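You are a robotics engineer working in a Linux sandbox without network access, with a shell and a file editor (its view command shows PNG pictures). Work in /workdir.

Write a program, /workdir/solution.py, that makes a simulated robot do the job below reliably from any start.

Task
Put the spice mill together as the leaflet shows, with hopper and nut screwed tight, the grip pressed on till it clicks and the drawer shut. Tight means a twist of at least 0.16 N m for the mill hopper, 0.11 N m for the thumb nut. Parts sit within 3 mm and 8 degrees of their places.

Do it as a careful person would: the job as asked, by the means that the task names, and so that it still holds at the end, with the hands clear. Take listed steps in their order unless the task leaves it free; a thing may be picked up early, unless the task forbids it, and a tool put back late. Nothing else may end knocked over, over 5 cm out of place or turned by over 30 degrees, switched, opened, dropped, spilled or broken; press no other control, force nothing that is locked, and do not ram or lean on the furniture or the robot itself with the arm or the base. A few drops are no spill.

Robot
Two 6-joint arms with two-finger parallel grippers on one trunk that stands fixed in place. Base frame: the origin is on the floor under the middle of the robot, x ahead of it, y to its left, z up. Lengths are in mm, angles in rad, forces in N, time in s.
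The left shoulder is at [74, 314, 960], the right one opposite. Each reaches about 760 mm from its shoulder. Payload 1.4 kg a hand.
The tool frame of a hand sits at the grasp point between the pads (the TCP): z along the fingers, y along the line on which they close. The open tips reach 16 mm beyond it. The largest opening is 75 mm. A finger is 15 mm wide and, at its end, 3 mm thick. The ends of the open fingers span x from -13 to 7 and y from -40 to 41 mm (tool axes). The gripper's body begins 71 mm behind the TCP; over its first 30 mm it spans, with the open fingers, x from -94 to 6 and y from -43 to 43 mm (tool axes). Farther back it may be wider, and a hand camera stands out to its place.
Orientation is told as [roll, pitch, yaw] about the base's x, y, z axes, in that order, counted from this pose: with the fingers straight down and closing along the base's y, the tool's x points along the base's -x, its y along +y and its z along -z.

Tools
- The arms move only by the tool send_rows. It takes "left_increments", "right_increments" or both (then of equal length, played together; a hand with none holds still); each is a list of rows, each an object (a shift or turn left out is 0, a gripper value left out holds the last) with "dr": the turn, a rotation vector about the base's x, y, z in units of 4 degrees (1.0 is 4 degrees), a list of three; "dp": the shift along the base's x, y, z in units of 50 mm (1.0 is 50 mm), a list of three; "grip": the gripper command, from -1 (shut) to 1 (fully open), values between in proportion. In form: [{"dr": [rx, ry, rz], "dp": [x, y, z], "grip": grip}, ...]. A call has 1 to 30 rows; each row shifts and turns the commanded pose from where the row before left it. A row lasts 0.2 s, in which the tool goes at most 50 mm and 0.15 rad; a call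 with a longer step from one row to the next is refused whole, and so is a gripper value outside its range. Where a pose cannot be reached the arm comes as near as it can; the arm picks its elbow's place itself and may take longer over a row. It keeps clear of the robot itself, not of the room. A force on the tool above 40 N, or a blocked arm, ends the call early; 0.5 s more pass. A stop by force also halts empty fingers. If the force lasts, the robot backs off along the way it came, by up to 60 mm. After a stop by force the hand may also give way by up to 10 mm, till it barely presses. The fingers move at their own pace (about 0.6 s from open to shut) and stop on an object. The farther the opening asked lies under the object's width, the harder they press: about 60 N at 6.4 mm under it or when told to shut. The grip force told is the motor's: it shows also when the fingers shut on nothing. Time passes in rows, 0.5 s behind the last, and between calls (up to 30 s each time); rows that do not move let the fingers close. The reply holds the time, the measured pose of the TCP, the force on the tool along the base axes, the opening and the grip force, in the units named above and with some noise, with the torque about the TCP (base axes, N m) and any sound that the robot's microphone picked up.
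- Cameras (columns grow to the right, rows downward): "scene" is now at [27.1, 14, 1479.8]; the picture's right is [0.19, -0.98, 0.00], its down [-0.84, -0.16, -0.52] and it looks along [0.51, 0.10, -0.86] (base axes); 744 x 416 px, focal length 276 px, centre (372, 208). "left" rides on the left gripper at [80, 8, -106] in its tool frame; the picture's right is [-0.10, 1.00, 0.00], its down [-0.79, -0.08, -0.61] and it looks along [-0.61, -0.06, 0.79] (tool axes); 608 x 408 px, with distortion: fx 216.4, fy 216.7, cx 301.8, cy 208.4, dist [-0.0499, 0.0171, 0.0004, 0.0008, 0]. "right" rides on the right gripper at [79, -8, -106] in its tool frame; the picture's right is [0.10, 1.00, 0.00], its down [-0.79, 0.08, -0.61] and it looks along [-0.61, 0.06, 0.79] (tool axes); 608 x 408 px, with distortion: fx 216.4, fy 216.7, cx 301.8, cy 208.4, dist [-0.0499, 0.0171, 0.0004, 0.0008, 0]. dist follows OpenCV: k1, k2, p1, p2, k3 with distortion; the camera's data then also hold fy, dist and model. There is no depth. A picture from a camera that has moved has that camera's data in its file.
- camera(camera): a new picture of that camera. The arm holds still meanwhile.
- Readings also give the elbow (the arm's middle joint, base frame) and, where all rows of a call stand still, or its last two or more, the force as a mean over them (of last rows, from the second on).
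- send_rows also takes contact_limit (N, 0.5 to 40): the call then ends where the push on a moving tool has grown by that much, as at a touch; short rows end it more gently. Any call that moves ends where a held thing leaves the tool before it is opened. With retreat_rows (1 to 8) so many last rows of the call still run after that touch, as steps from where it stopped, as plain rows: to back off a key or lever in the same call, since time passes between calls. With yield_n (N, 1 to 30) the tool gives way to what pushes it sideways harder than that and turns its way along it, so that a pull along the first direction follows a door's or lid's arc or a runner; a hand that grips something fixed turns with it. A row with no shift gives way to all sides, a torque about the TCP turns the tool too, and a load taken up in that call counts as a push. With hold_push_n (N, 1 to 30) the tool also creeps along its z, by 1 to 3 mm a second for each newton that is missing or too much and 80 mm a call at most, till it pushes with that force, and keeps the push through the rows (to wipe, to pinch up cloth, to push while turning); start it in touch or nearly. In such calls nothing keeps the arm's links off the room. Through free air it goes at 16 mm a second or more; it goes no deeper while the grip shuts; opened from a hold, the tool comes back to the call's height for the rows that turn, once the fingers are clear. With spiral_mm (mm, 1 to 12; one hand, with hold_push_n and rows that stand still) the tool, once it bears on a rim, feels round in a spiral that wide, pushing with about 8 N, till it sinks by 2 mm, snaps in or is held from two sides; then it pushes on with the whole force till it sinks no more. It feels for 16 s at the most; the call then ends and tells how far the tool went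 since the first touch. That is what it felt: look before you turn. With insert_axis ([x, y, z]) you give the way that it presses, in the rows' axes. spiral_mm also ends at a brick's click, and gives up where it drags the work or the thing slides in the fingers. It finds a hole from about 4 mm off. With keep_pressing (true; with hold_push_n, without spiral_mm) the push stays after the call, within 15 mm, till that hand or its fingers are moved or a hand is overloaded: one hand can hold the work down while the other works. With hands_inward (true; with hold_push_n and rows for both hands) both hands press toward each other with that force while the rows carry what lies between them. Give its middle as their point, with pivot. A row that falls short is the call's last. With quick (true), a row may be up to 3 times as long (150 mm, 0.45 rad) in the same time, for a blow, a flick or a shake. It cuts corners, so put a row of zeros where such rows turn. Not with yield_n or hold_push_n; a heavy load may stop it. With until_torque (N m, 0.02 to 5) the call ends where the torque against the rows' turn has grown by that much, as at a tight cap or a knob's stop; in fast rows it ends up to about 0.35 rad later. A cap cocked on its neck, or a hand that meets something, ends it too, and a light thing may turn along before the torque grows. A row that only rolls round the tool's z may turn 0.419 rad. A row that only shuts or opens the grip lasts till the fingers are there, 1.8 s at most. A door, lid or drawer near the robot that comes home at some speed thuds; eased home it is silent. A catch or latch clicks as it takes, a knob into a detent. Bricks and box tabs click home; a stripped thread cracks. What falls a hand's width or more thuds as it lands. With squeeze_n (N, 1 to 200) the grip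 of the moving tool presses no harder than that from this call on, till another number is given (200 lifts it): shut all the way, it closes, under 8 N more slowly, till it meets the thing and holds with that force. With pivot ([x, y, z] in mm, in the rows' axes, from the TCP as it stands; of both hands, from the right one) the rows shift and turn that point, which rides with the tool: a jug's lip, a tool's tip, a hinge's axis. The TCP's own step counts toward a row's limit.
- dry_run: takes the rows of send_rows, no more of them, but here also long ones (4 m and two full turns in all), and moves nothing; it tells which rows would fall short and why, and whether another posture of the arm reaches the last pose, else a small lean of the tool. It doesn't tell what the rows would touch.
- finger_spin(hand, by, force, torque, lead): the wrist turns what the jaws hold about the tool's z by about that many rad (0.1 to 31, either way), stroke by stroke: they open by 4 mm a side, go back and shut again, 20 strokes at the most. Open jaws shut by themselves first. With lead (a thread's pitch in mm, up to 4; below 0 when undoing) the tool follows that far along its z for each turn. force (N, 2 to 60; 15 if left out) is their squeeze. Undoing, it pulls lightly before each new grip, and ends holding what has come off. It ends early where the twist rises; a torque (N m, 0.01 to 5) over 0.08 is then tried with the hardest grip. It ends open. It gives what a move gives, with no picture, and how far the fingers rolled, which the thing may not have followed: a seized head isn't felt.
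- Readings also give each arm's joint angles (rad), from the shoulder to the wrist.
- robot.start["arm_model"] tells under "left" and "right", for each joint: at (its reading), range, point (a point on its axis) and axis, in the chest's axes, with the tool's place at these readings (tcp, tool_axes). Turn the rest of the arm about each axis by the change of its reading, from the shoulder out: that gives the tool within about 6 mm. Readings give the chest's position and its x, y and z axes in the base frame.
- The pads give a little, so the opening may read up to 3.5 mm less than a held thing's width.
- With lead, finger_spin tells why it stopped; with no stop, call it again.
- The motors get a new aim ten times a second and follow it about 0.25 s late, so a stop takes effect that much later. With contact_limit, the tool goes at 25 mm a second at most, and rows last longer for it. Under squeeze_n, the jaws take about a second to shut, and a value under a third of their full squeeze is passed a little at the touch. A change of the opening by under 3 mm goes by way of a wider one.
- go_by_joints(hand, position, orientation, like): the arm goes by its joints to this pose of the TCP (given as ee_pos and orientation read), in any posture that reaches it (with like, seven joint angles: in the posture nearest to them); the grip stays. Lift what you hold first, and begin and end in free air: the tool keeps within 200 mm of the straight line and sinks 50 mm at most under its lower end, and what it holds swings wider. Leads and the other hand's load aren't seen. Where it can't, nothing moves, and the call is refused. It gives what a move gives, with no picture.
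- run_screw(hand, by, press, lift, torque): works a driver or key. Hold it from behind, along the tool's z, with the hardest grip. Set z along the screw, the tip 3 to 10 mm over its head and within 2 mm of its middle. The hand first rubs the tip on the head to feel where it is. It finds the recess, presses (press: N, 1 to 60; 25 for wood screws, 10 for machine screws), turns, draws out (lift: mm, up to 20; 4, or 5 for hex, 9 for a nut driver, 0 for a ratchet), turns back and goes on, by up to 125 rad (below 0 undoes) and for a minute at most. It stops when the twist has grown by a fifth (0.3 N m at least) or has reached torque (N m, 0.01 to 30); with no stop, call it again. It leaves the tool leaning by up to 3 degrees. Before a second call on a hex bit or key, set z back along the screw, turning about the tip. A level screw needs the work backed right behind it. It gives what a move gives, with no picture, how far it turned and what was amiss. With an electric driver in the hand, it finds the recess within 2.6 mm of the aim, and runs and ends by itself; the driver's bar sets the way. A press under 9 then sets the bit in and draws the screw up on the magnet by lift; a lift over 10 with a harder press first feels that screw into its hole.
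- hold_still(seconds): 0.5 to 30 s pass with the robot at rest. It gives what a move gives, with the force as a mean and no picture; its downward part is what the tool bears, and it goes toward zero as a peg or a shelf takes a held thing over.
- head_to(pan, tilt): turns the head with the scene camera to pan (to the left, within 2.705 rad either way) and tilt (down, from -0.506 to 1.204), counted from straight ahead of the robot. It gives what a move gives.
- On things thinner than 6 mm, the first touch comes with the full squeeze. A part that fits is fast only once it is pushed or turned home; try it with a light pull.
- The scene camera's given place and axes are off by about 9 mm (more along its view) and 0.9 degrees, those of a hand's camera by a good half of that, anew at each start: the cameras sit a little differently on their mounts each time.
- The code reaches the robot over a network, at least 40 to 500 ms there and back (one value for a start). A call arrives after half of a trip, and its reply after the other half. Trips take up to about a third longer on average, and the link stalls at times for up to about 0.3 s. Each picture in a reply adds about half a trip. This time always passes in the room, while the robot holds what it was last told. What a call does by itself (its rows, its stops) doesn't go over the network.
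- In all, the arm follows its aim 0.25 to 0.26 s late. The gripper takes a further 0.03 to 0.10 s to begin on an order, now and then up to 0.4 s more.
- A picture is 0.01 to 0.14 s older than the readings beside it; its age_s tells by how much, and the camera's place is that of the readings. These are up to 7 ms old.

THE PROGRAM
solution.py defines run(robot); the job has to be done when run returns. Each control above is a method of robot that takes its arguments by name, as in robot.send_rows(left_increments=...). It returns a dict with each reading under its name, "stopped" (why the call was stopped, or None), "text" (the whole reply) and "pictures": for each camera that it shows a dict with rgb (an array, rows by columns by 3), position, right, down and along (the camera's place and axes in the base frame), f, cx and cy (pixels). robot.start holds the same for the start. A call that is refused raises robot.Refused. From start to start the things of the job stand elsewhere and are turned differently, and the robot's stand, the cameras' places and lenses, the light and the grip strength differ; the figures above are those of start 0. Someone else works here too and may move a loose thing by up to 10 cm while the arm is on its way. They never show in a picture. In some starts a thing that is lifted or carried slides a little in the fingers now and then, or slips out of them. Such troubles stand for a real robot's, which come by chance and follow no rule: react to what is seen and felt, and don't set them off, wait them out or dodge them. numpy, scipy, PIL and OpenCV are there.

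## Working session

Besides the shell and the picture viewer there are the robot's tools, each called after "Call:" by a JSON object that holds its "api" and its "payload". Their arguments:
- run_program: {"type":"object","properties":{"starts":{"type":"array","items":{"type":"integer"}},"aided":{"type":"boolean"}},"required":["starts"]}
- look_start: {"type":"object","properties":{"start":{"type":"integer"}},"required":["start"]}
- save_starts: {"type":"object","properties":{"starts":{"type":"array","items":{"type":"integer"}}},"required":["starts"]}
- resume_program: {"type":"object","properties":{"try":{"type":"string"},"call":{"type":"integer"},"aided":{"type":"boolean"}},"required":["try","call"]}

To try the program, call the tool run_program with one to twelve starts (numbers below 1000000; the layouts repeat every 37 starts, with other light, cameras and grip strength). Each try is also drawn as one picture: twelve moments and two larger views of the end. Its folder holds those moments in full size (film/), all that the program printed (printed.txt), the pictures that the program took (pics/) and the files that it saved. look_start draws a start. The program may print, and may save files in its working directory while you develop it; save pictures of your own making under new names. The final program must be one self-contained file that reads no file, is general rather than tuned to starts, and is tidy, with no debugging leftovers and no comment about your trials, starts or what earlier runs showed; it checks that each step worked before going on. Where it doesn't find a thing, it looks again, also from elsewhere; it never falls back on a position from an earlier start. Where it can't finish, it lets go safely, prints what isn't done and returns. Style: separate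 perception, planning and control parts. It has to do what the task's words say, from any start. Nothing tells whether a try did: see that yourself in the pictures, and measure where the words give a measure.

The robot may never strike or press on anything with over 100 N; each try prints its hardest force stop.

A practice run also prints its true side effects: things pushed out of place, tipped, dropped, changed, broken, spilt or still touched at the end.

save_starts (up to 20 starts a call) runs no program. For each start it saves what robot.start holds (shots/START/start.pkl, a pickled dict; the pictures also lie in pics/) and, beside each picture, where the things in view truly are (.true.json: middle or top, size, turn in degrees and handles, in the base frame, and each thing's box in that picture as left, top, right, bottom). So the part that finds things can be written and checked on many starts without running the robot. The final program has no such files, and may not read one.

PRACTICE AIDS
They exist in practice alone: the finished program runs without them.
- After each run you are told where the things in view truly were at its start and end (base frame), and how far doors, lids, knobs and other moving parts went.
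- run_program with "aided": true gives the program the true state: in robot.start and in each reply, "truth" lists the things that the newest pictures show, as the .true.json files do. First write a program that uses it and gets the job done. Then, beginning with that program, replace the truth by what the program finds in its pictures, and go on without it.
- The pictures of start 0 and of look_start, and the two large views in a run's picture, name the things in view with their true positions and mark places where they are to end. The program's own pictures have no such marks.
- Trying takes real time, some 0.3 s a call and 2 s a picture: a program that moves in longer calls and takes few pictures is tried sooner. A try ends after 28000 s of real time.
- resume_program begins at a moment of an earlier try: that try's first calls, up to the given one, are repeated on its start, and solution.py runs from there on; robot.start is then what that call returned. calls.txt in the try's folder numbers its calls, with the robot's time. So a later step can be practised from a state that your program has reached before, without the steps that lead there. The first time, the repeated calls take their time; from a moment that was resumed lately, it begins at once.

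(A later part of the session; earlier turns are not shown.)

```bash
cd /workdir && cat dev/spy.py && cat build.py
```

```text
"""development logging only"""
import numpy as np,pickle,time,cv2
G=None;job=None;truth={};n=0;now=0;calls=0;last=None;LOG=[]
np.set_printoptions(precision=2,suppress=True,linewidth=200)
NM={'drawer':'spice drawer','ring burr':'ring burr','spindle':'burr spindle','hopper':'mill hopper','cover':'hopper cover','collar':'thrust collar','crank':'mill crank','thumb nut':'thumb nut','grip':'crank grip'}
def log(t,level=1):
    s='%4.0fs c%d #%d %s'%(now,calls,n-1,t)
    open('log.txt','a').write('%d %s\n'%(level,s))
def note(r):
    for t in r.get('truth') or []: truth[t['name']]=dict(t,pic=n)
def reply(body,r):
    global now,calls
    now=r['time'];calls+=1
    if r['stopped'] and 'torque' not in r['stopped'] or r.get('heard'): log('STOP %s heard %s'%(r['stopped'],r.get('heard')))
    with open('calls.pkl','ab') as f: pickle.dump(dict(t=now,c=calls,**{h:dict(cmd=a.command,pose=a.read_pose,F=a.reading('ft_force'),M=a.reading('torque'),gap=a.gap,part=a.part and a.part.name) for h,a in body.arms.items()}),f)
    if now>LIMIT: abort('time')
LIMIT=1500;SETBACKS=6;aborted=False;setbacks=0
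def abort(why):
    global aborted
    if not aborted: aborted=True;log('ABORT '+why);raise G['Impasse']('development limit: '+why)
def setback(s):
    global setbacks
    setbacks+=1;log('SETBACK %s'%s)
    if setbacks>=SETBACKS: abort('setbacks')
def picture(body,cam,r):
    global n,last,calls
    note(r);n+=1;calls+=1;last=r['pictures'][cam]
def view(body,cam,v):
    W=job.world
    d=dict(pic=last,cam=cam,frame=v.frame,balls=v.balls,white=v.white,gap=body.arms[cam].gap if cam!='scene' else None,truth=dict(truth),
      board=W.board,case=W.case,table=None,turn=W.crank_turn,leaflets=W.leaflets,loose={p.name:(f.frame,f.floor,f.play) for p,f in W.loose.items()},mounted={p.name:f for p,f in W.mounted.items()},
      arms={h:dict(pose=a.pose,mount=a.kin.mount,errors=a.kin.errors,given=a.kin.given_mount,base=a.kin.given_base,part=a.part and a.part.name,grasp=a.grasp,gap=a.gap) for h,a in body.arms.items()})
    pickle.dump(d,open('view_%03d.pkl'%(n-1),'wb'))
def tw(W):
    T=truth.get('spice mill case')
    if T is None: return None
    return W.case@G['inv'](G['pose'](np.r_[T['centre'][:2],752],G['about'](2,np.radians(T['yaw'])))@G['pose']([0,5,0]))
def versus(W,p,F):
    t=truth.get(NM[p.name]);M=tw(W)
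    if t is None or M is None: return ''
    e=G['apply'](F,p.shape.middle)-G['apply'](M,t['centre'])
    y='' if p.is_round else ' dyaw %.1f'%G['wrap'](np.degrees(G['heading'](F[:3,0])-G['heading'](M[:3,0]))-t['yaw'],360)
    return ' |true%s err %s tilt %s%s'%('' if t['pic']==n-1 else '(old)',e.round(1),t['tilt'],y)
def tilt(F): return np.degrees(np.arccos(np.clip(F[2,2],-1,1)))
def calibrated(body,W,mis):
    T=truth.get('spice mill case');log('calibrated max misfit %.1f mean %.1f case %s'%(mis.max(),mis.mean(),W.case[:3,3].round(1))+(' err %s'%(G['apply'](W.case,G['CASE'].middle)-T['centre']).round(1) if T else ''))
def found(W,p,f,tag):
    if f.frame is None: log('%s %s NONE'%(tag,p.name));return
    log('%s %s %.2f (%.2f) at %s tilt %.0f'%(tag,p.name,f.score,f.support,G['apply'](f.frame,p.shape.middle).round(),tilt(f.frame))+versus(W,p,f.frame))
def move(m):
    T=m.start@m.grasp.frame
    log('MOVE %s %s %s hold %s pitch %.0f>%.0f gap %.0f cost %.1f to %s'%(m.part.name,m.arm,'mount' if m.mounts else 'ASIDE',m.grasp.hold.point,np.degrees(np.arctan2(-T[2,0],-T[2,2])),np.degrees(m.grasp.pitch),m.grasp.gap,m.cost,m.end[:3,3].round()))
def picked(W,a,miss): log('picked gap %.1f miss %s'%(a.gap,miss.round(1)))
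def rel(a,A,B,p):
    c=a.pose[:3,1];h=G['unit'](np.cross(c,[0,0,1]));X=np.array([h,c,np.cross(h,c)]);s=G['step_between'](A,B,G['apply'](A,p.shape.middle))
    return '%s %s'%((X@s[:3]).round(1),np.degrees(X@s[3:]).round(1))
def held(W,a,E,f,s):
    p=a.part;log('held %.2f %s; wide %.2f %s'%(f.score,rel(a,E,f.frame,p),s.score,rel(a,E,s.frame,p))+versus(W,p,f.frame)+' own tilt %.1f'%tilt(f.frame))
def mill(W,a,f):
    s=G['step_between'](W.case,f.frame,G['apply'](W.case,[0,0,130]));log('mill %.2f %s %s'%(f.support,s[:3].round(1),np.degrees(s[3:]).round(2)))
def verified(W,p,f,off,t):
    T=truth.get(NM[p.name]);s=''
    if T: s=' |true foot %.1f (seat %.1f) tilt %s'%(T['foot_top_z'][0]-752,p.seat[2,3],T['tilt'])
    log('VERIFY %s %.2f off %s tilt %.1f'%(p.name,f.score,off.round(1),np.degrees(t))+s)
def crank(W,case,f):
    F=G['inv'](case)@f.frame;T=truth.get('mill crank');C=truth.get('spice mill case')
    log('crank seen %.2f (%.2f) turn %.1f pin %s'%(f.score,f.support,np.degrees(G['heading'](F[:3,0])),G['apply'](F,[70,0,0]).round(1))+(' |true %.0f'%G['wrap'](T['yaw']-C['yaw'],360) if T and C else '')+(' '+lean() if G['nut'] in W.mounted else ''))
def end(j): import resource;log('END '+lean()+' cpu %.0f rss %.0f'%(time.process_time(),resource.getrusage(resource.RUSAGE_SELF).ru_maxrss/1e3))
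FAULTS=[None];injected=False;dice=None
def fault(j,arm,end):
    global injected,dice,victim
    if dice is None: dice=np.random.default_rng();victim=FAULTS[dice.integers(len(FAULTS))]
    if injected or arm.part.name!=victim: return
    injected=True;c=j.world.case[:3,3];T=end.copy()
    T[:2,3]=(c+G['unit']((arm.pose[:3,3]-c)*[1,1,0])*dice.uniform(25,60))[:2];T[2,3]=max(T[2,3]+arm.part.entry+30,752+225)
    j.carry(arm,T);arm.send([arm.grip_row(60)]);log('INJECTED DROP at %s'%(T[:3,3]-c).round())
    arm.part,arm.sag=None,arm.bare_sag
    raise G['Setback']('injected drop of the '+victim)
TUMBLES=['crank','crank','crank','crank','drawer','drawer','spindle','cover','hopper','grip','thumb nut','ring burr'];tumbled=False;victim2=0
def tumble(j,arm):
    global tumbled,victim2
    if victim2==0: victim2=TUMBLES[np.random.default_rng().integers(len(TUMBLES))];log('VICTIM %s'%victim2)
    if tumbled or arm.part.name!=victim2: return
    tumbled=True;P=arm.held_pose;mid=G['apply'](P,arm.part.shape.middle);rng=np.random.default_rng()
    from scipy.spatial.transform import Rotation as R
    axes=[P[:3,0] if victim2=='crank' else P[:3,1] if victim2=='drawer' else arm.pose[:3,1]]
    for ang in (1.35,1.1,0.9):
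        for s in rng.permutation([-1,1]):
            for h in (45,70,100):
                M=G['pose'](np.r_[mid[:2],752+h],R.from_rotvec(axes[0]*ang*s).as_matrix())@G['pose'](-mid)
                F=M@arm.pose;q=arm.kin.inverse(F)
                if arm.kin.slack(q)<0.05: continue
                fl,fr=j.mover.space(arm).clearances(q[None],75)
                if not(fl[0]>10 and fr[0]>10) or G['apply'](M@P,arm.part.shape.corners)[:,2].min()<765: continue
                if not j.mover.reach(arm,F,None): continue
                name=arm.part.name;j.observer.last_seen[arm.part]=arm.pose[:3,3]
                arm.send([arm.grip_row(75)]);log('INJECTED TUMBLE %s ang %.2f h %d'%(name,ang*s,h))
                arm.part,arm.sag=None,arm.bare_sag
                raise G['Setback']('injected tumble of the '+name)
    log('NO TUMBLE POSSIBLE')
TUMBLES=[None]
def push(inward):
    a,b=[(7,0),(7,4),(10,0),(10,4),(13,4)][np.random.default_rng().integers(5)]
    log('PUSH %d in %d up; %s'%(a,b,lean()));return a*inward+b*np.array([0,0,1.])
def pushed(arm,before,inward):
    d=(arm.pose-before)[:3,3];log('pushed in %.1f side %.1f up %.1f F %s'%(d@inward,d@np.cross([0,0,1],inward),d[2],arm.reading('ft_force')))
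def lean():
    c=truth.get('spice mill case')
    if not c: return ''
    yaw=np.radians(c['yaw']);ax=np.array(c['centre'][:2])+5*np.array([-np.sin(yaw),np.cos(yaw)])
    return 'lean '+' '.join('%s%s'%(k[-5:],(np.array(truth[k]['centre'][:2])-ax).round()) for k in('hopper cover','thrust collar','thumb nut','crank grip') if k in truth)+' z %s'%truth['crank grip']['centre'][2]

def true_at(p):
    t=truth.get(NM[p.name]);return t and '%s tilt %s'%(t['centre'],t['tilt'])
def sweep(W,p,h,A,B):
    log('SWEEP %s %s %s > %s yaw %.0f pitch %.0f side %.2f; true %s'%(p.name,h,A[:3,3].round(),(B-A)[:3,3].round(),np.degrees(G['heading'](-A[:3,0])),np.degrees(np.arctan2(-A[2,0],-A[2,2])),A[2,1],true_at(p)))
SCENARIO=True
def scenario(j):
    global victim2,tumbled,LIMIT,SETBACKS
    if not SCENARIO: return
    W=j.world;LIMIT=760;SETBACKS=12
    if np.linalg.norm(W.loose[G['collar']].frame[:2,3]-[508,424])<15 and np.linalg.norm(W.case[:2,3]-[474,31])<15: log('ORDINARY');return
    rng=np.random.default_rng()
    for k,name in enumerate(rng.permutation(['crank','crank','grip','nut','ring','collar','spindle','hopper','cover','drawer'])):
        part=G[name];victim2=part.name;tumbled=name!='spindle' and (k%3==2 or name=='drawer')
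        if now>LIMIT-110: break
        log('TEST %s %s'%(name,'as it is' if tumbled else 'tumbled'))
        def drop():
            j.observer.check_table()
            if tumbled or part not in W.loose: return
            m=j.first_move([part],np.zeros(3))
            if not m: return
            arm=j.body.arms[m.arm]
            if j.take(arm,m):
                j.mover.rise(arm,j.lift_for(part,m.start));tumble(j,arm);j.put_down(arm,m.end)
        j.persist(drop)
        if part not in W.loose: log('LOST');continue
        try: j.sweep(part)
        except G['Setback'] as e: log('SWEEP SETBACK %s'%e);j.free_hands()
        j.observer.check_table()
        log('AFTER %s true %s'%(name,true_at(part)))
    raise G['Impasse']('scenario over')
import glob,sys,re
def text(final=False,upto=99):
    out=''
    for f in sorted(glob.glob('/workdir/src/p[0-9]_*.py')):
        if int(f.split('/')[-1][1])<=upto: out+=open(f).read()
    if final: out=''.join(l for l in out.splitlines(True) if not l.rstrip().endswith('#dev'))
    return out
if __name__=='__main__':
    open('/workdir/dev/lib.py','w').write(text())
    if len(sys.argv)>1: open('/workdir/solution.py','w').write(text(sys.argv[1]=='final'))
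```

```bash
cd /workdir && sed -n 1,520p src/p6_job.py
```

```text
# ======================================================================================
# The job
# ======================================================================================

FOUND = 0.55
TIME_LIMIT = 3000.0
PARKED = {name: tool([220, 500 * side, 1010]) for name, side in SIDES.items()}
# Room above the table that the hands leave alone while things may be anywhere in it.
LOW_CLUTTER = Shape(box((-230, 260), (-520, 520), (0, 62), UNKNOWN))
HIGH_CLUTTER = Shape(box((-230, 260), (-520, 520), (0, 135), UNKNOWN))
AROUND = Shape(box((-110, 110), (-110, 110), (-60, 60), UNKNOWN))
SEARCH_PATTERN = [(0, 0), (0, 0), (-2.2, 0), (2.2, 0), (0, 2), (0, -2)] + [
    tuple(radius * level(angle)[:2]) for radius in (3.6, 5.5) for angle in (0, 3.1, 1, 4.2, 2.1, 5.2)]


class Mover:
    """Takes the arms from place to place among the things."""

    def __init__(self, body, world):
        self.body, self.world, self.whim = body, world, 0.0

    def space(self, arm, *without, clutter=None, parked=False, whim=0.0):
        other = self.body.other(arm)
        balls = other.kin.balls(other.kin.inverse(PARKED[other.name]), 75) if parked else other.balls()
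        extra = [(clutter, self.world.board)] if clutter else []
        return Space(arm.kin, self.world.board, self.world.things(*without) + extra, balls, whim)

    def spaces(self, *without):
        """Each arm's room while the other one is parked."""
        return {name: self.space(arm, *without, parked=True, whim=self.whim)
                for name, arm in self.body.arms.items()}

    def travel(self, arm, frame, clutter=None):
        goal = arm.kin.inverse(frame)
        if norm((goal - arm.q) * JOINT_LEVERS) < 25 and frame is PARKED[arm.name]:
            return
        if arm.kin.slack(goal) < 0:
            raise Setback(f"the {arm.name} arm can't reach its next pose")
        route = self.space(arm, clutter=clutter).route(arm.q, goal, arm.gap, arm.cargo())
        if route is None:
            raise Setback(f"no free way for the {arm.name} arm")
        for posture in route:
            arm.swing_to(posture)

    def reach(self, arm, frame, clutter):
        """Travels to a pose that can be done without; tells whether the arm got there."""
        try:
            self.travel(arm, frame, clutter)
        except Setback:
            return False
        return True

    def park(self, *arms):
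        for arm in arms or self.body.arms.values():
            self.travel(arm, PARKED[arm.name])

    def set_gap(self, arm, gap):
        """Sets the opening of empty fingers, and first takes them away from what they might touch."""
        gaps = np.linspace(arm.gap, gap, 4) if abs(gap - arm.gap) > 1.5 else ()
        if any(min(self.space(arm).clearances(arm.q[None], between)) < 6 for between in gaps):
            self.park(arm)
        arm.set_gap(gap)

    def rise(self, arm, height):
        """Goes straight up by this much, or as far as the arm reaches."""
        frames = shifted(arm.pose, np.linspace(0, height, int(height / 20) + 2)[1:, None] * Z)
        frames = frames[arm.kin.slack(arm.kin.inverse(frames)) > 0]
        if len(frames):
            arm.glide(*frames, pace=20)
            arm.learn_sag(0.9 if arm.part else 0.5)


class Observer:
    """Keeps the world up to date by looking."""

    def __init__(self, body, world, mover):
        self.body, self.world, self.mover = body, world, mover
        self.last_seen, self.missed_at = {}, {part: [] for part in PARTS}

    def survey(self):
        """Finds board and case, calibrates cameras and arms on them, and finds the parts."""
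        world = self.world
        self.mover.park()
        self.find_furniture()
        self.calibrate()
        world.loose[spindle] = Fit(world.board @ BLOCK_ON_BOARD @ pose(BLOCK_FLOOR * Z),
                                   floor=BOARD_TOP + BLOCK_FLOOR, play=0.02)
        views = []
        for name, arm in self.body.arms.items():
            for aside in (130, 310):
                views += self.look_at(apply(world.board, [10, SIDES[name] * aside, 0]), 270, 0, [arm])
            self.mover.travel(arm, PARKED[name], LOW_CLUTTER)
        views.append(self.body.look("scene"))
        world.leaflets = find_leaflet(views[-1], world.board)
        for part in (drawer, hopper, cover, crank, collar, nut, grip, ring):
            self.find_in(views, part)

    def find_furniture(self):
        body, world = self.body, self.world
        for clear, head in itertools.product((0.74, 0.55), (None, (0.3, 0.9), (-0.3, 0.9), (0.1, 1.05))):
            if head:
                body.turn_head(*head)
            body.calibration = None
            view = body.look("scene")
            board = find_board(view)
            calibration = Calibration({name: arm.kin for name, arm in body.arms.items()},
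                                      levelled(board.frame), levelled(board.frame))
            calibration.add("scene", "board", Sighting(view, BOARD, board, (0.3, 0.0005)))
            calibration.solve(2)
            body.calibration, world.board = calibration, calibration.places["board"]
            case = self.find_case(body.place(view, "scene"))
            spy.log("board %.2f case %.2f" % (board.support, case.score))  #dev
            if board.support > clear and case.score > FOUND:
                calibration.first["case"] = levelled(case.frame)
                calibration.add("scene", "case", Sighting(view, CASE, case, (0.3, 0.0005)))
                calibration.solve(1)
                world.board, world.case = calibration.places["board"], calibration.places["case"]
                return
        raise Impasse("the board with the mill's case is not to be seen")

    def find_case(self, view):
        world = self.world
        ways = [(rotation, BOARD_TOP, 0.004, 1) for rotation in about(2, TURNS)]
        shape, members = world.mill()
        return locate([view], shape, lambda point: ways, (world.board, *TABLE),
                      world.things(*members, *world.mounted), 2)

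    def calibrate(self):
        body, world, calibration = self.body, self.world, self.body.calibration
        taken = []
        for name, arm in body.arms.items():
            space = self.mover.space(arm, clutter=HIGH_CLUTTER)
            frames = calibration_views(space, apply(world.case, CASE.middle), 5)
            views, gaps = [], []
            for index, (frame, gap) in enumerate(zip(frames, (75, 50, 25, 8, 75))):
                arm.set_gap(gap)
                self.mover.reach(arm, frame, HIGH_CLUTTER)
                view = body.look(name)
                prior = spread(18, 0.06) if index < 3 else spread(8, 0.04)
                fit = track(view, CASE, calibration.places["case"], prior, [], 16)
                spy.log("cal %s %.2f" % (name, fit.score), 2)  #dev
                if fit.score > FOUND:
                    calibration.add(name, "case", Sighting(view, CASE, fit))
                    calibration.solve(1)
                views.append(view)
                gaps.append(round(arm.gap, 1))
            calibration.add(name, "fingers", find_fingers(views, gaps, arm.kin.given_mount))
            taken += [(name, view) for view in views]
            self.mover.travel(arm, PARKED[name], HIGH_CLUTTER)
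        calibration.solve(2)
        for name, view in taken:
            view.frame = calibration.camera(name, view.given)
            fit = refine([(view, BOARD, [(CASE, calibration.places["case"])])],
                         calibration.places["board"], spread(2, 0.004), (3, 2, 1.3, 0.9))
            calibration.add(name, "board", Sighting(view, BOARD, fit))
        misfits = calibration.solve(2)
        world.board, world.case = calibration.places["board"], calibration.places["case"]
        spy.calibrated(body, world, misfits)  #dev

    def mind_the_time(self):
        if self.body.readings["time"] > TIME_LIMIT:
            raise Impasse("it takes too long")

    def look_at(self, point, reach, bearing, arms=None):
        """A picture of a point by the hand that is best placed for it; none if neither can."""
        self.mind_the_time()
        arms = arms or list(self.body.arms.values())
        options = [(*lookout(self.mover.space(arm, clutter=LOW_CLUTTER, parked=True), point, reach, bearing), arm)
                   for arm in arms]
        _, frame, arm = min(options, key=lambda option: option[0] + norm(option[2].pose[:3, 3] - point) / 600)
        if frame is None:
            return []
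        self.mover.park(self.body.other(arm))
        if arm.part is None:
            self.mover.set_gap(arm, 75)
        return [self.body.look(arm.name)] if self.mover.reach(arm, frame, LOW_CLUTTER) else []

    def find_in(self, views, part):
        """Looks for a part in pictures; places where a close look did not show it count for less."""
        world = self.world

        def ways(point):
            trust = 0.85 ** sum(norm((point - place)[:2]) < 45 for place in self.missed_at[part])
            return [(*way, odds * trust) for *way, odds in ways_to_lie(part, world.board, point)]

        fit = locate(views, part.shape, ways, (world.board, *TABLE), world.things(part))
        spy.found(world, part, fit, "find")  #dev
        if fit.score > part.clear:
            world.loose[part] = replace(fit, odds=max(fit.odds, 0.9))
        return fit.score > part.clear

    def search(self, part):
        """Looks for a part around where it was last, and then all over the table from several sides."""
        world, near, views = self.world, self.last_seen.get(part), []
        by_mill = near is not None and norm((near - world.case[:3, 3])[:2]) < 130
        if by_mill and self.find_on_mill(part):
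            return
        spots = [(apply(world.board, [x, y, 0]), bearing) for bearing in (0.6, -0.6)
                 for x, y in ((0, 280), (0, -280), (-90, 0), (130, 180), (130, -180))]
        if near is not None:
            near, bearing = np.r_[near[:2], BOARD_TOP], CHANCE.uniform(-0.3, 0.3)
            spots = [(near, bearing + 0.45)] + sorted(spots, key=lambda spot: norm(spot[0] - near))
            views = self.look_at(near, 230, bearing - 0.45)
        for count, (point, bearing) in enumerate(spots):
            views = views[-1:] + self.look_at(point, 230, bearing)
            if self.find_in(views, part) or (count == (0 if by_mill else 5) and self.find_on_case(part)):
                return

    def lose(self, part):
        self.last_seen[part] = apply(self.world.loose.pop(part).frame, part.shape.middle)

    def look_on_mill(self, part):
        """A fresh look for a part on its way into the mill; the fit is in the case's frame."""
        world = self.world
        for view in self.look_at(apply(world.case @ world.seat(part), part.shape.middle), 210, 0):
            return self.sight_mounted(view, self.sight_mill(view), part)
        return Fit(world.seat(part))

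    def find_on_mill(self, part):
        """Looks whether a lost part has stayed on its way into the mill, or dropped into place."""
        world, fit = self.world, self.look_on_mill(part)
        off = (fit.frame - world.seat(part))[:3, 3]
        spy.log("on mill? %s %.2f %s" % (part.name, fit.score, off.round(1)))  #dev
        turned = world.screwed.pop(part, 0.0)
        if fit.score < part.clear - 0.13:
            return False
        if part is drawer:
            world.mounted[part] = shifted(drawer.seat, off[1] * Y)
        elif norm(off) < 2.5 and not part.thread and part is not grip:
            world.mounted[part] = world.seat(part)
        else:
            world.loose[part] = Fit(world.case @ fit.frame, play=0.05)
            if part.thread and (turned > 2 * np.pi or norm(off) < part.thread.length + 3.5):
                world.screwed[part] = turned
        return True

    def find_on_case(self, part):
        """Looks whether a lost part has fallen onto the top of the case."""
        world = self.world
        top = shifted(world.case, CASE_TOP.high[2] * Z)
        ways = [(rotation, top[2, 3], play, odds)
                for rotation, _, play, odds in ways_to_lie(part, world.board, world.board[:3, 3])]
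        views = [view for bearing in (0.7, -0.7) for view in self.look_at(top[:3, 3], 230, bearing)]
        fit = locate(views, part.shape, lambda point: ways, (top, CASE_TOP.low[:2], CASE_TOP.high[:2]),
                     world.things(part))
        spy.found(world, part, fit, "on case?")  #dev
        if fit.score > part.clear + 0.05:
            world.loose[part] = fit
        return part in world.loose

    def check_table(self):
        """Makes sure with the head camera that the things are where they were last seen, and
        searches for those that are not."""
        world = self.world
        self.mind_the_time()
        self.mover.park()
        view = self.body.look("scene")
        self.follow_board(view)
        shape, members = world.mill()
        mill = track(view, shape, world.case, spread((3, 3, 1), (0.005, 0.005, 0.03)), world.things(*members), 2)
        moved = step_between(world.case, mill.frame, world.case[:3, 3])
        spy.log("mill in scene %.2f %s %.1f" % (mill.score, moved[:3].round(1), np.degrees(moved[5])), 2)  #dev
        if mill.score < FOUND or norm(moved[:2]) > 5 or abs(moved[5]) > 0.035:
            self.refind_case(view)
        for part, fit in list(world.loose.items()):
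            others = world.things(part)
            if part is spindle or fit.floor is None or visibility(view, part.shape, fit.frame, others) < 0.8:
                continue
            spy.log("  still %s %.2f" % (part.name, overlap(view, part.shape, fit.frame, others, 3)), 3)  #dev
            if overlap(view, part.shape, fit.frame, others, 3) < 0.15:
                spy.log("GONE " + part.name)  #dev
                self.lose(part)
        for part in PARTS:
            if not world.knows(part):
                self.search(part)

    def follow_board(self, view):
        """If the board has slid, so has all that stands on it."""
        world = self.world
        fit = refine([(view, BOARD, world.things())], world.board, spread((10, 10, 0.01), (1e-4, 1e-4, 0.02)),
                     (5, 4, 3, 2, 1.3, 0.9))
        moved = step_between(world.board, fit.frame, world.board[:3, 3])
        spy.log("board in scene %.2f %s %.1f" % (fit.support, moved[:3].round(1), np.degrees(moved[5])), 2)  #dev
        if fit.support > 0.4 and norm(moved[:2]) + 200 * abs(moved[5]) > 4:
            spy.log("BOARD MOVED")  #dev
            motion = levelled(fit.frame) @ inv(world.board)
            world.board, world.case = motion @ world.board, motion @ world.case
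            for loose in world.loose.values():
                if loose.floor != TABLE_TOP:
                    loose.frame = motion @ loose.frame

    def refind_case(self, scene):
        world = self.world
        shape, members = world.mill()
        fit = self.find_case(scene)
        spy.log("REFIND CASE %.2f" % fit.score)  #dev
        if fit.score > FOUND:
            world.case = levelled(fit.frame)
        for bearing in (0, 0.6):
            for view in self.look_at(apply(world.case, CASE.middle), 260, bearing):
                fit = track(view, shape, world.case, spread((5, 5, 1), (0.004, 0.004, 0.04)), world.things(*members))
                if fit.score > FOUND:
                    world.case = levelled(fit.frame)
                    return
        raise Impasse("the mill's case is not to be found")

    def sight_lying(self, arm, part):
        """A close look at a loose part; tells whether it still lies as it was thought to."""
        world, view = self.world, self.body.look(arm.name)
        known, others = world.loose[part], world.things(part)
        if part in world.screwed:
            known.frame = self.sight_mill(view) @ world.on_thread(part)
            return True
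        fit = sharpened(view, part.shape, rest_on_floor(view, part.shape, known, others), others)
        spy.found(world, part, fit, "close")  #dev
        if fit.floor is not None and (part is not spindle or fit.score < part.clear):
            middle = apply(inv(world.board) @ known.frame, part.shape.middle)[:2]
            reach = 12 if fit.score > part.clear else 50
            rival = locate([view], part.shape, lambda point: ways_to_lie(part, world.board, point),
                           (world.board, middle - reach, middle + reach), others, 2)
            rival = rival if rival.frame is None else sharpened(view, part.shape, rival, others)
            if rival.score > 1.06 * fit.score:
                fit = rival
                spy.found(world, part, fit, "RIVAL")  #dev
        before = fit  #dev
        fit = right_way_up(view, part, fit, others)
        if before is not fit: spy.log("FLIPPED %.2f > %.2f" % (before.support, fit.support))  #dev
        if fit.score < part.clear - (0.15 if fit.support > 0.7 else 0.05):
            self.missed_at[part].append(apply(known.frame, part.shape.middle))
            self.lose(part)
            return False
        world.loose[part] = fit
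        return True

    def sight_held(self, arm, view):
        """Finds how the part sits in the fingers, which it may have slid in."""
        part, expected, others = arm.part, arm.held_pose, self.world.things()
        closing = arm.pose[:3, 1]
        ahead = unit(np.cross(closing, Z))
        axes = np.array([ahead, closing, np.cross(ahead, closing)]).T
        pads = apply(arm.pose, 8 * Z)
        lever = apply(expected, part.shape.middle) - pads
        fit = rated(refine([(view, part.shape, others)], expected,
                           spread((2.5, 0.5, 3), (0.012, 0.03, 0.012), axes, lever)), view, part.shape, others)
        slid = track(view, part.shape, expected, spread((3, 0.5, 6), (0.02, 0.2, 0.03), axes, lever), others)
        spy.held(self.world, arm, expected, fit, slid)  #dev
        if slid.score > max(1.05 * fit.score, 0.48) and norm(step_between(expected, slid.frame, pads)[:3]) < 20:
            fit = slid
        if fit.score > 0.35:
            arm.grasp = inv(right_way_up(view, part, fit, others).frame) @ arm.pose

    def sight_mill(self, view):
        """The case's pose as the arm that took this picture has it from there."""
        world = self.world
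        shape, members = world.mill()
        others = world.things(*members) + [(arm.part.shape, arm.held_pose)
                                           for arm in self.body.arms.values() if arm.part]
        fit = refine([(view, shape, others)], world.case, spread(2.0, (0.003, 0.003, 0.015)),
                     (4, 3, 2, 1.3, 0.9, 0.8))
        spy.mill(world, None, fit)  #dev
        if fit.support < 0.5 and visibility(view, CASE, world.case, others) < 0.15:
            return world.case
        if fit.support < 0.5:
            wide = track(view, shape, world.case, spread((8, 8, 2), (0.003, 0.003, 0.08)), others, 5)
            spy.mill(world, None, wide)  #dev
            if wide.support > fit.support + 0.1:
                fit, world.case = wide, levelled(wide.frame)
        if fit.support < 0.35:
            raise Setback("the mill is not where it was")
        return fit.frame

    def sight_mounted(self, view, case, part):
        """Finds a part anywhere on its way into its seat; the fit is in the case's frame."""
        others, way = self.world.things(part, case=case), -Y if part is drawer else Z
        seats = case @ shifted(self.world.seat(part) @ self.world.droop(part),
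                               np.arange(0, part.entry + 1, 6)[:, None] * way)
        seats = sorted(seats[1:], key=lambda seat: -overlap(view, part.shape, seat, others, 2))[:2] + [seats[0]]
        prior = spread(1.5 + 2 * abs(way), 0.04, case[:3, :3])
        fit = max((rated(refine([(view, part.shape, others)], seat, prior, (4, 3, 2, 1.3, 0.9, 0.8)),
                         view, part.shape, others) for seat in seats), key=lambda fit: fit.score)
        fit.frame = inv(case) @ fit.frame
        return fit

    def sight_crank(self, view, case):
        """Finds which way the mounted crank points; tells whether it is clearly seen on its seat.
        Once the grip hides its pin, a faint sighting will do where it is close to what was expected."""
        world = self.world
        seats = case @ spun(np.radians(np.arange(-60, 61, 3))) @ world.seat(crank) @ world.droop(crank)
        fit = best_of(view, CRANK, seats, lambda seat: spread(0.7, (0.01, 0.025, 0.03), seat[:3, :3],
                                                              seat[:3, :3] @ CRANK.middle),
                      world.things(crank, grip, case=case))
        spy.crank(world, case, fit)  #dev
        seen = inv(case) @ fit.frame
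        as_expected = abs(wrap(heading(seen[:3, 0]) - world.crank_turn)) < 0.1
        if fit.support > 0.5 or (grip in world.mounted and as_expected and fit.score > 0.2):
            world.mounted[crank], world.crank_turn = seen, heading(seen[:3, 0])
        return fit.support > 0.5

    def look_at_crank(self, arm):
        """Finds the crank's direction with this hand's camera; gives the case's pose as seen."""
        view = self.body.look(arm.name)
        case = self.sight_mill(view)
        self.sight_crank(view, case)
        if grip in self.world.mounted:
            self.world.mounted[grip] = self.world.seat(grip)
        return case


class Assembler:
    """Does the steps of the leaflet one by one, and checks each."""

    def __init__(self, robot):
        self.body, self.world = Body(robot), World()
        self.mover = Mover(self.body, self.world)
        self.observer = Observer(self.body, self.world, self.mover)
        self.done = []
        spy.job = self  #dev

    def assemble(self):
        for arm in self.body.arms.values():
            arm.set_gap(75)
        self.persist(self.observer.survey)
        spy.scenario(self)  #dev
        for part in PARTS:
            self.body.clicked = False
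            self.persist(self.install, part)
            self.done.append(part)
        self.persist(self.point_crank)
        self.persist(self.inspect)

    def persist(self, step, *parts):
        """Repeats a step until it has worked, and sorts things out after each setback."""
        for setbacks in range(8):
            self.mover.whim = 1.5 * (setbacks > 1)
            try:
                if setbacks:
                    self.free_hands()
                return step(*parts)
            except Setback as setback:
                print(f"Trying again: {setback}.")
                spy.setback(setback)  #dev
        raise Impasse("too many setbacks")

    def free_hands(self):
        """Puts down what the hands hold, or lets go of it where it is fast, and lifts them off."""
        world = self.world
        for part in world.screwed.keys() - world.mounted.keys():
            world.loose.pop(part, None)
            self.observer.last_seen[part] = world.case[:3, 3]
        if self.body.clicked and nut in self.done:
            world.mounted[grip] = world.seat(grip)
        for arm in sorted(self.body.arms.values(), key=lambda arm: arm.part is None):
            if arm.part in world.screwed or arm.part in world.mounted:
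                arm.release()
            if arm.part:
                self.mover.rise(arm, self.lift_for(arm.part, arm.held_pose))
                self.put_away(arm)
            elif arm.pose[2, 3] < BOARD_TOP + 215:
                arm.set_gap(min(75, arm.gap + 16))
                self.mover.rise(arm, 60)

    def install(self, part):
        """Brings a part to its seat, by as many moves as that takes."""
        world = self.world
        for _ in range(10):
            if part in world.mounted:
                return self.shut_drawer() if part is drawer else None
            self.observer.check_table()
            if part in world.mounted:
                continue
            if part not in world.loose:
                raise Setback(f"the {part.name} is not to be found")
            move = self.plan(part)
            if move is None:
                self.sweep(part)
                continue
            spy.move(move)  #dev
            arm = self.body.arms[move.arm]
            if not self.take(arm, move):
                continue
            if move.part in world.screwed:
                self.fasten(arm, arm.held_pose)
                continue
            self.mover.rise(arm, self.lift_for(move.part, move.start))
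            spy.tumble(self, arm)  #dev
            if not move.mounts:
                self.put_down(arm, move.end)
            elif part is drawer:
                self.insert_drawer(arm, move.end)
            elif part is grip:
                self.fasten(arm, self.press_on(arm, move.end))
            else:
                self.fasten(arm, self.put_on(arm, move.end))
        raise Setback(f"the {part.name} doesn't get to the mill")

    def lift_for(self, part, frame):
        """How far a part has to rise to come free of whatever guides it."""
        local = inv(self.world.case) @ frame
        seat = self.world.seat(part)
        if norm((local - seat)[:2, 3]) < 25 and part is not drawer:
            return max(HOVER, seat[2, 3] + part.entry + 15 - local[2, 3])
        return HOVER

    def plan(self, part):
        """The next move toward mounting a part, which may be to set another one aside; None if there
        is no way to take it."""
        world, mover = self.world, self.mover
        spaces = goals = mover.spaces(part)
        if part is crank:
            world.crank_turn = plan_crank_turn(spaces, world)
        if part is nut:
            _, name, _, beside = plan_steadying(spaces, world.case @ world.mounted[crank])
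            goals = {name: beside} if name else spaces
        others = {other: apply(fit.frame, other.shape.middle) for other, fit in world.loose.items()
                  if other not in (part, spindle)}
        in_lane = [other for other in others if part is drawer and world.in_lane(other.shape, world.loose[other].frame)]
        here = apply(world.loose[part].frame, part.shape.middle)
        move = self.first_move(in_lane, here) or self.first_move([part], here, goals)
```

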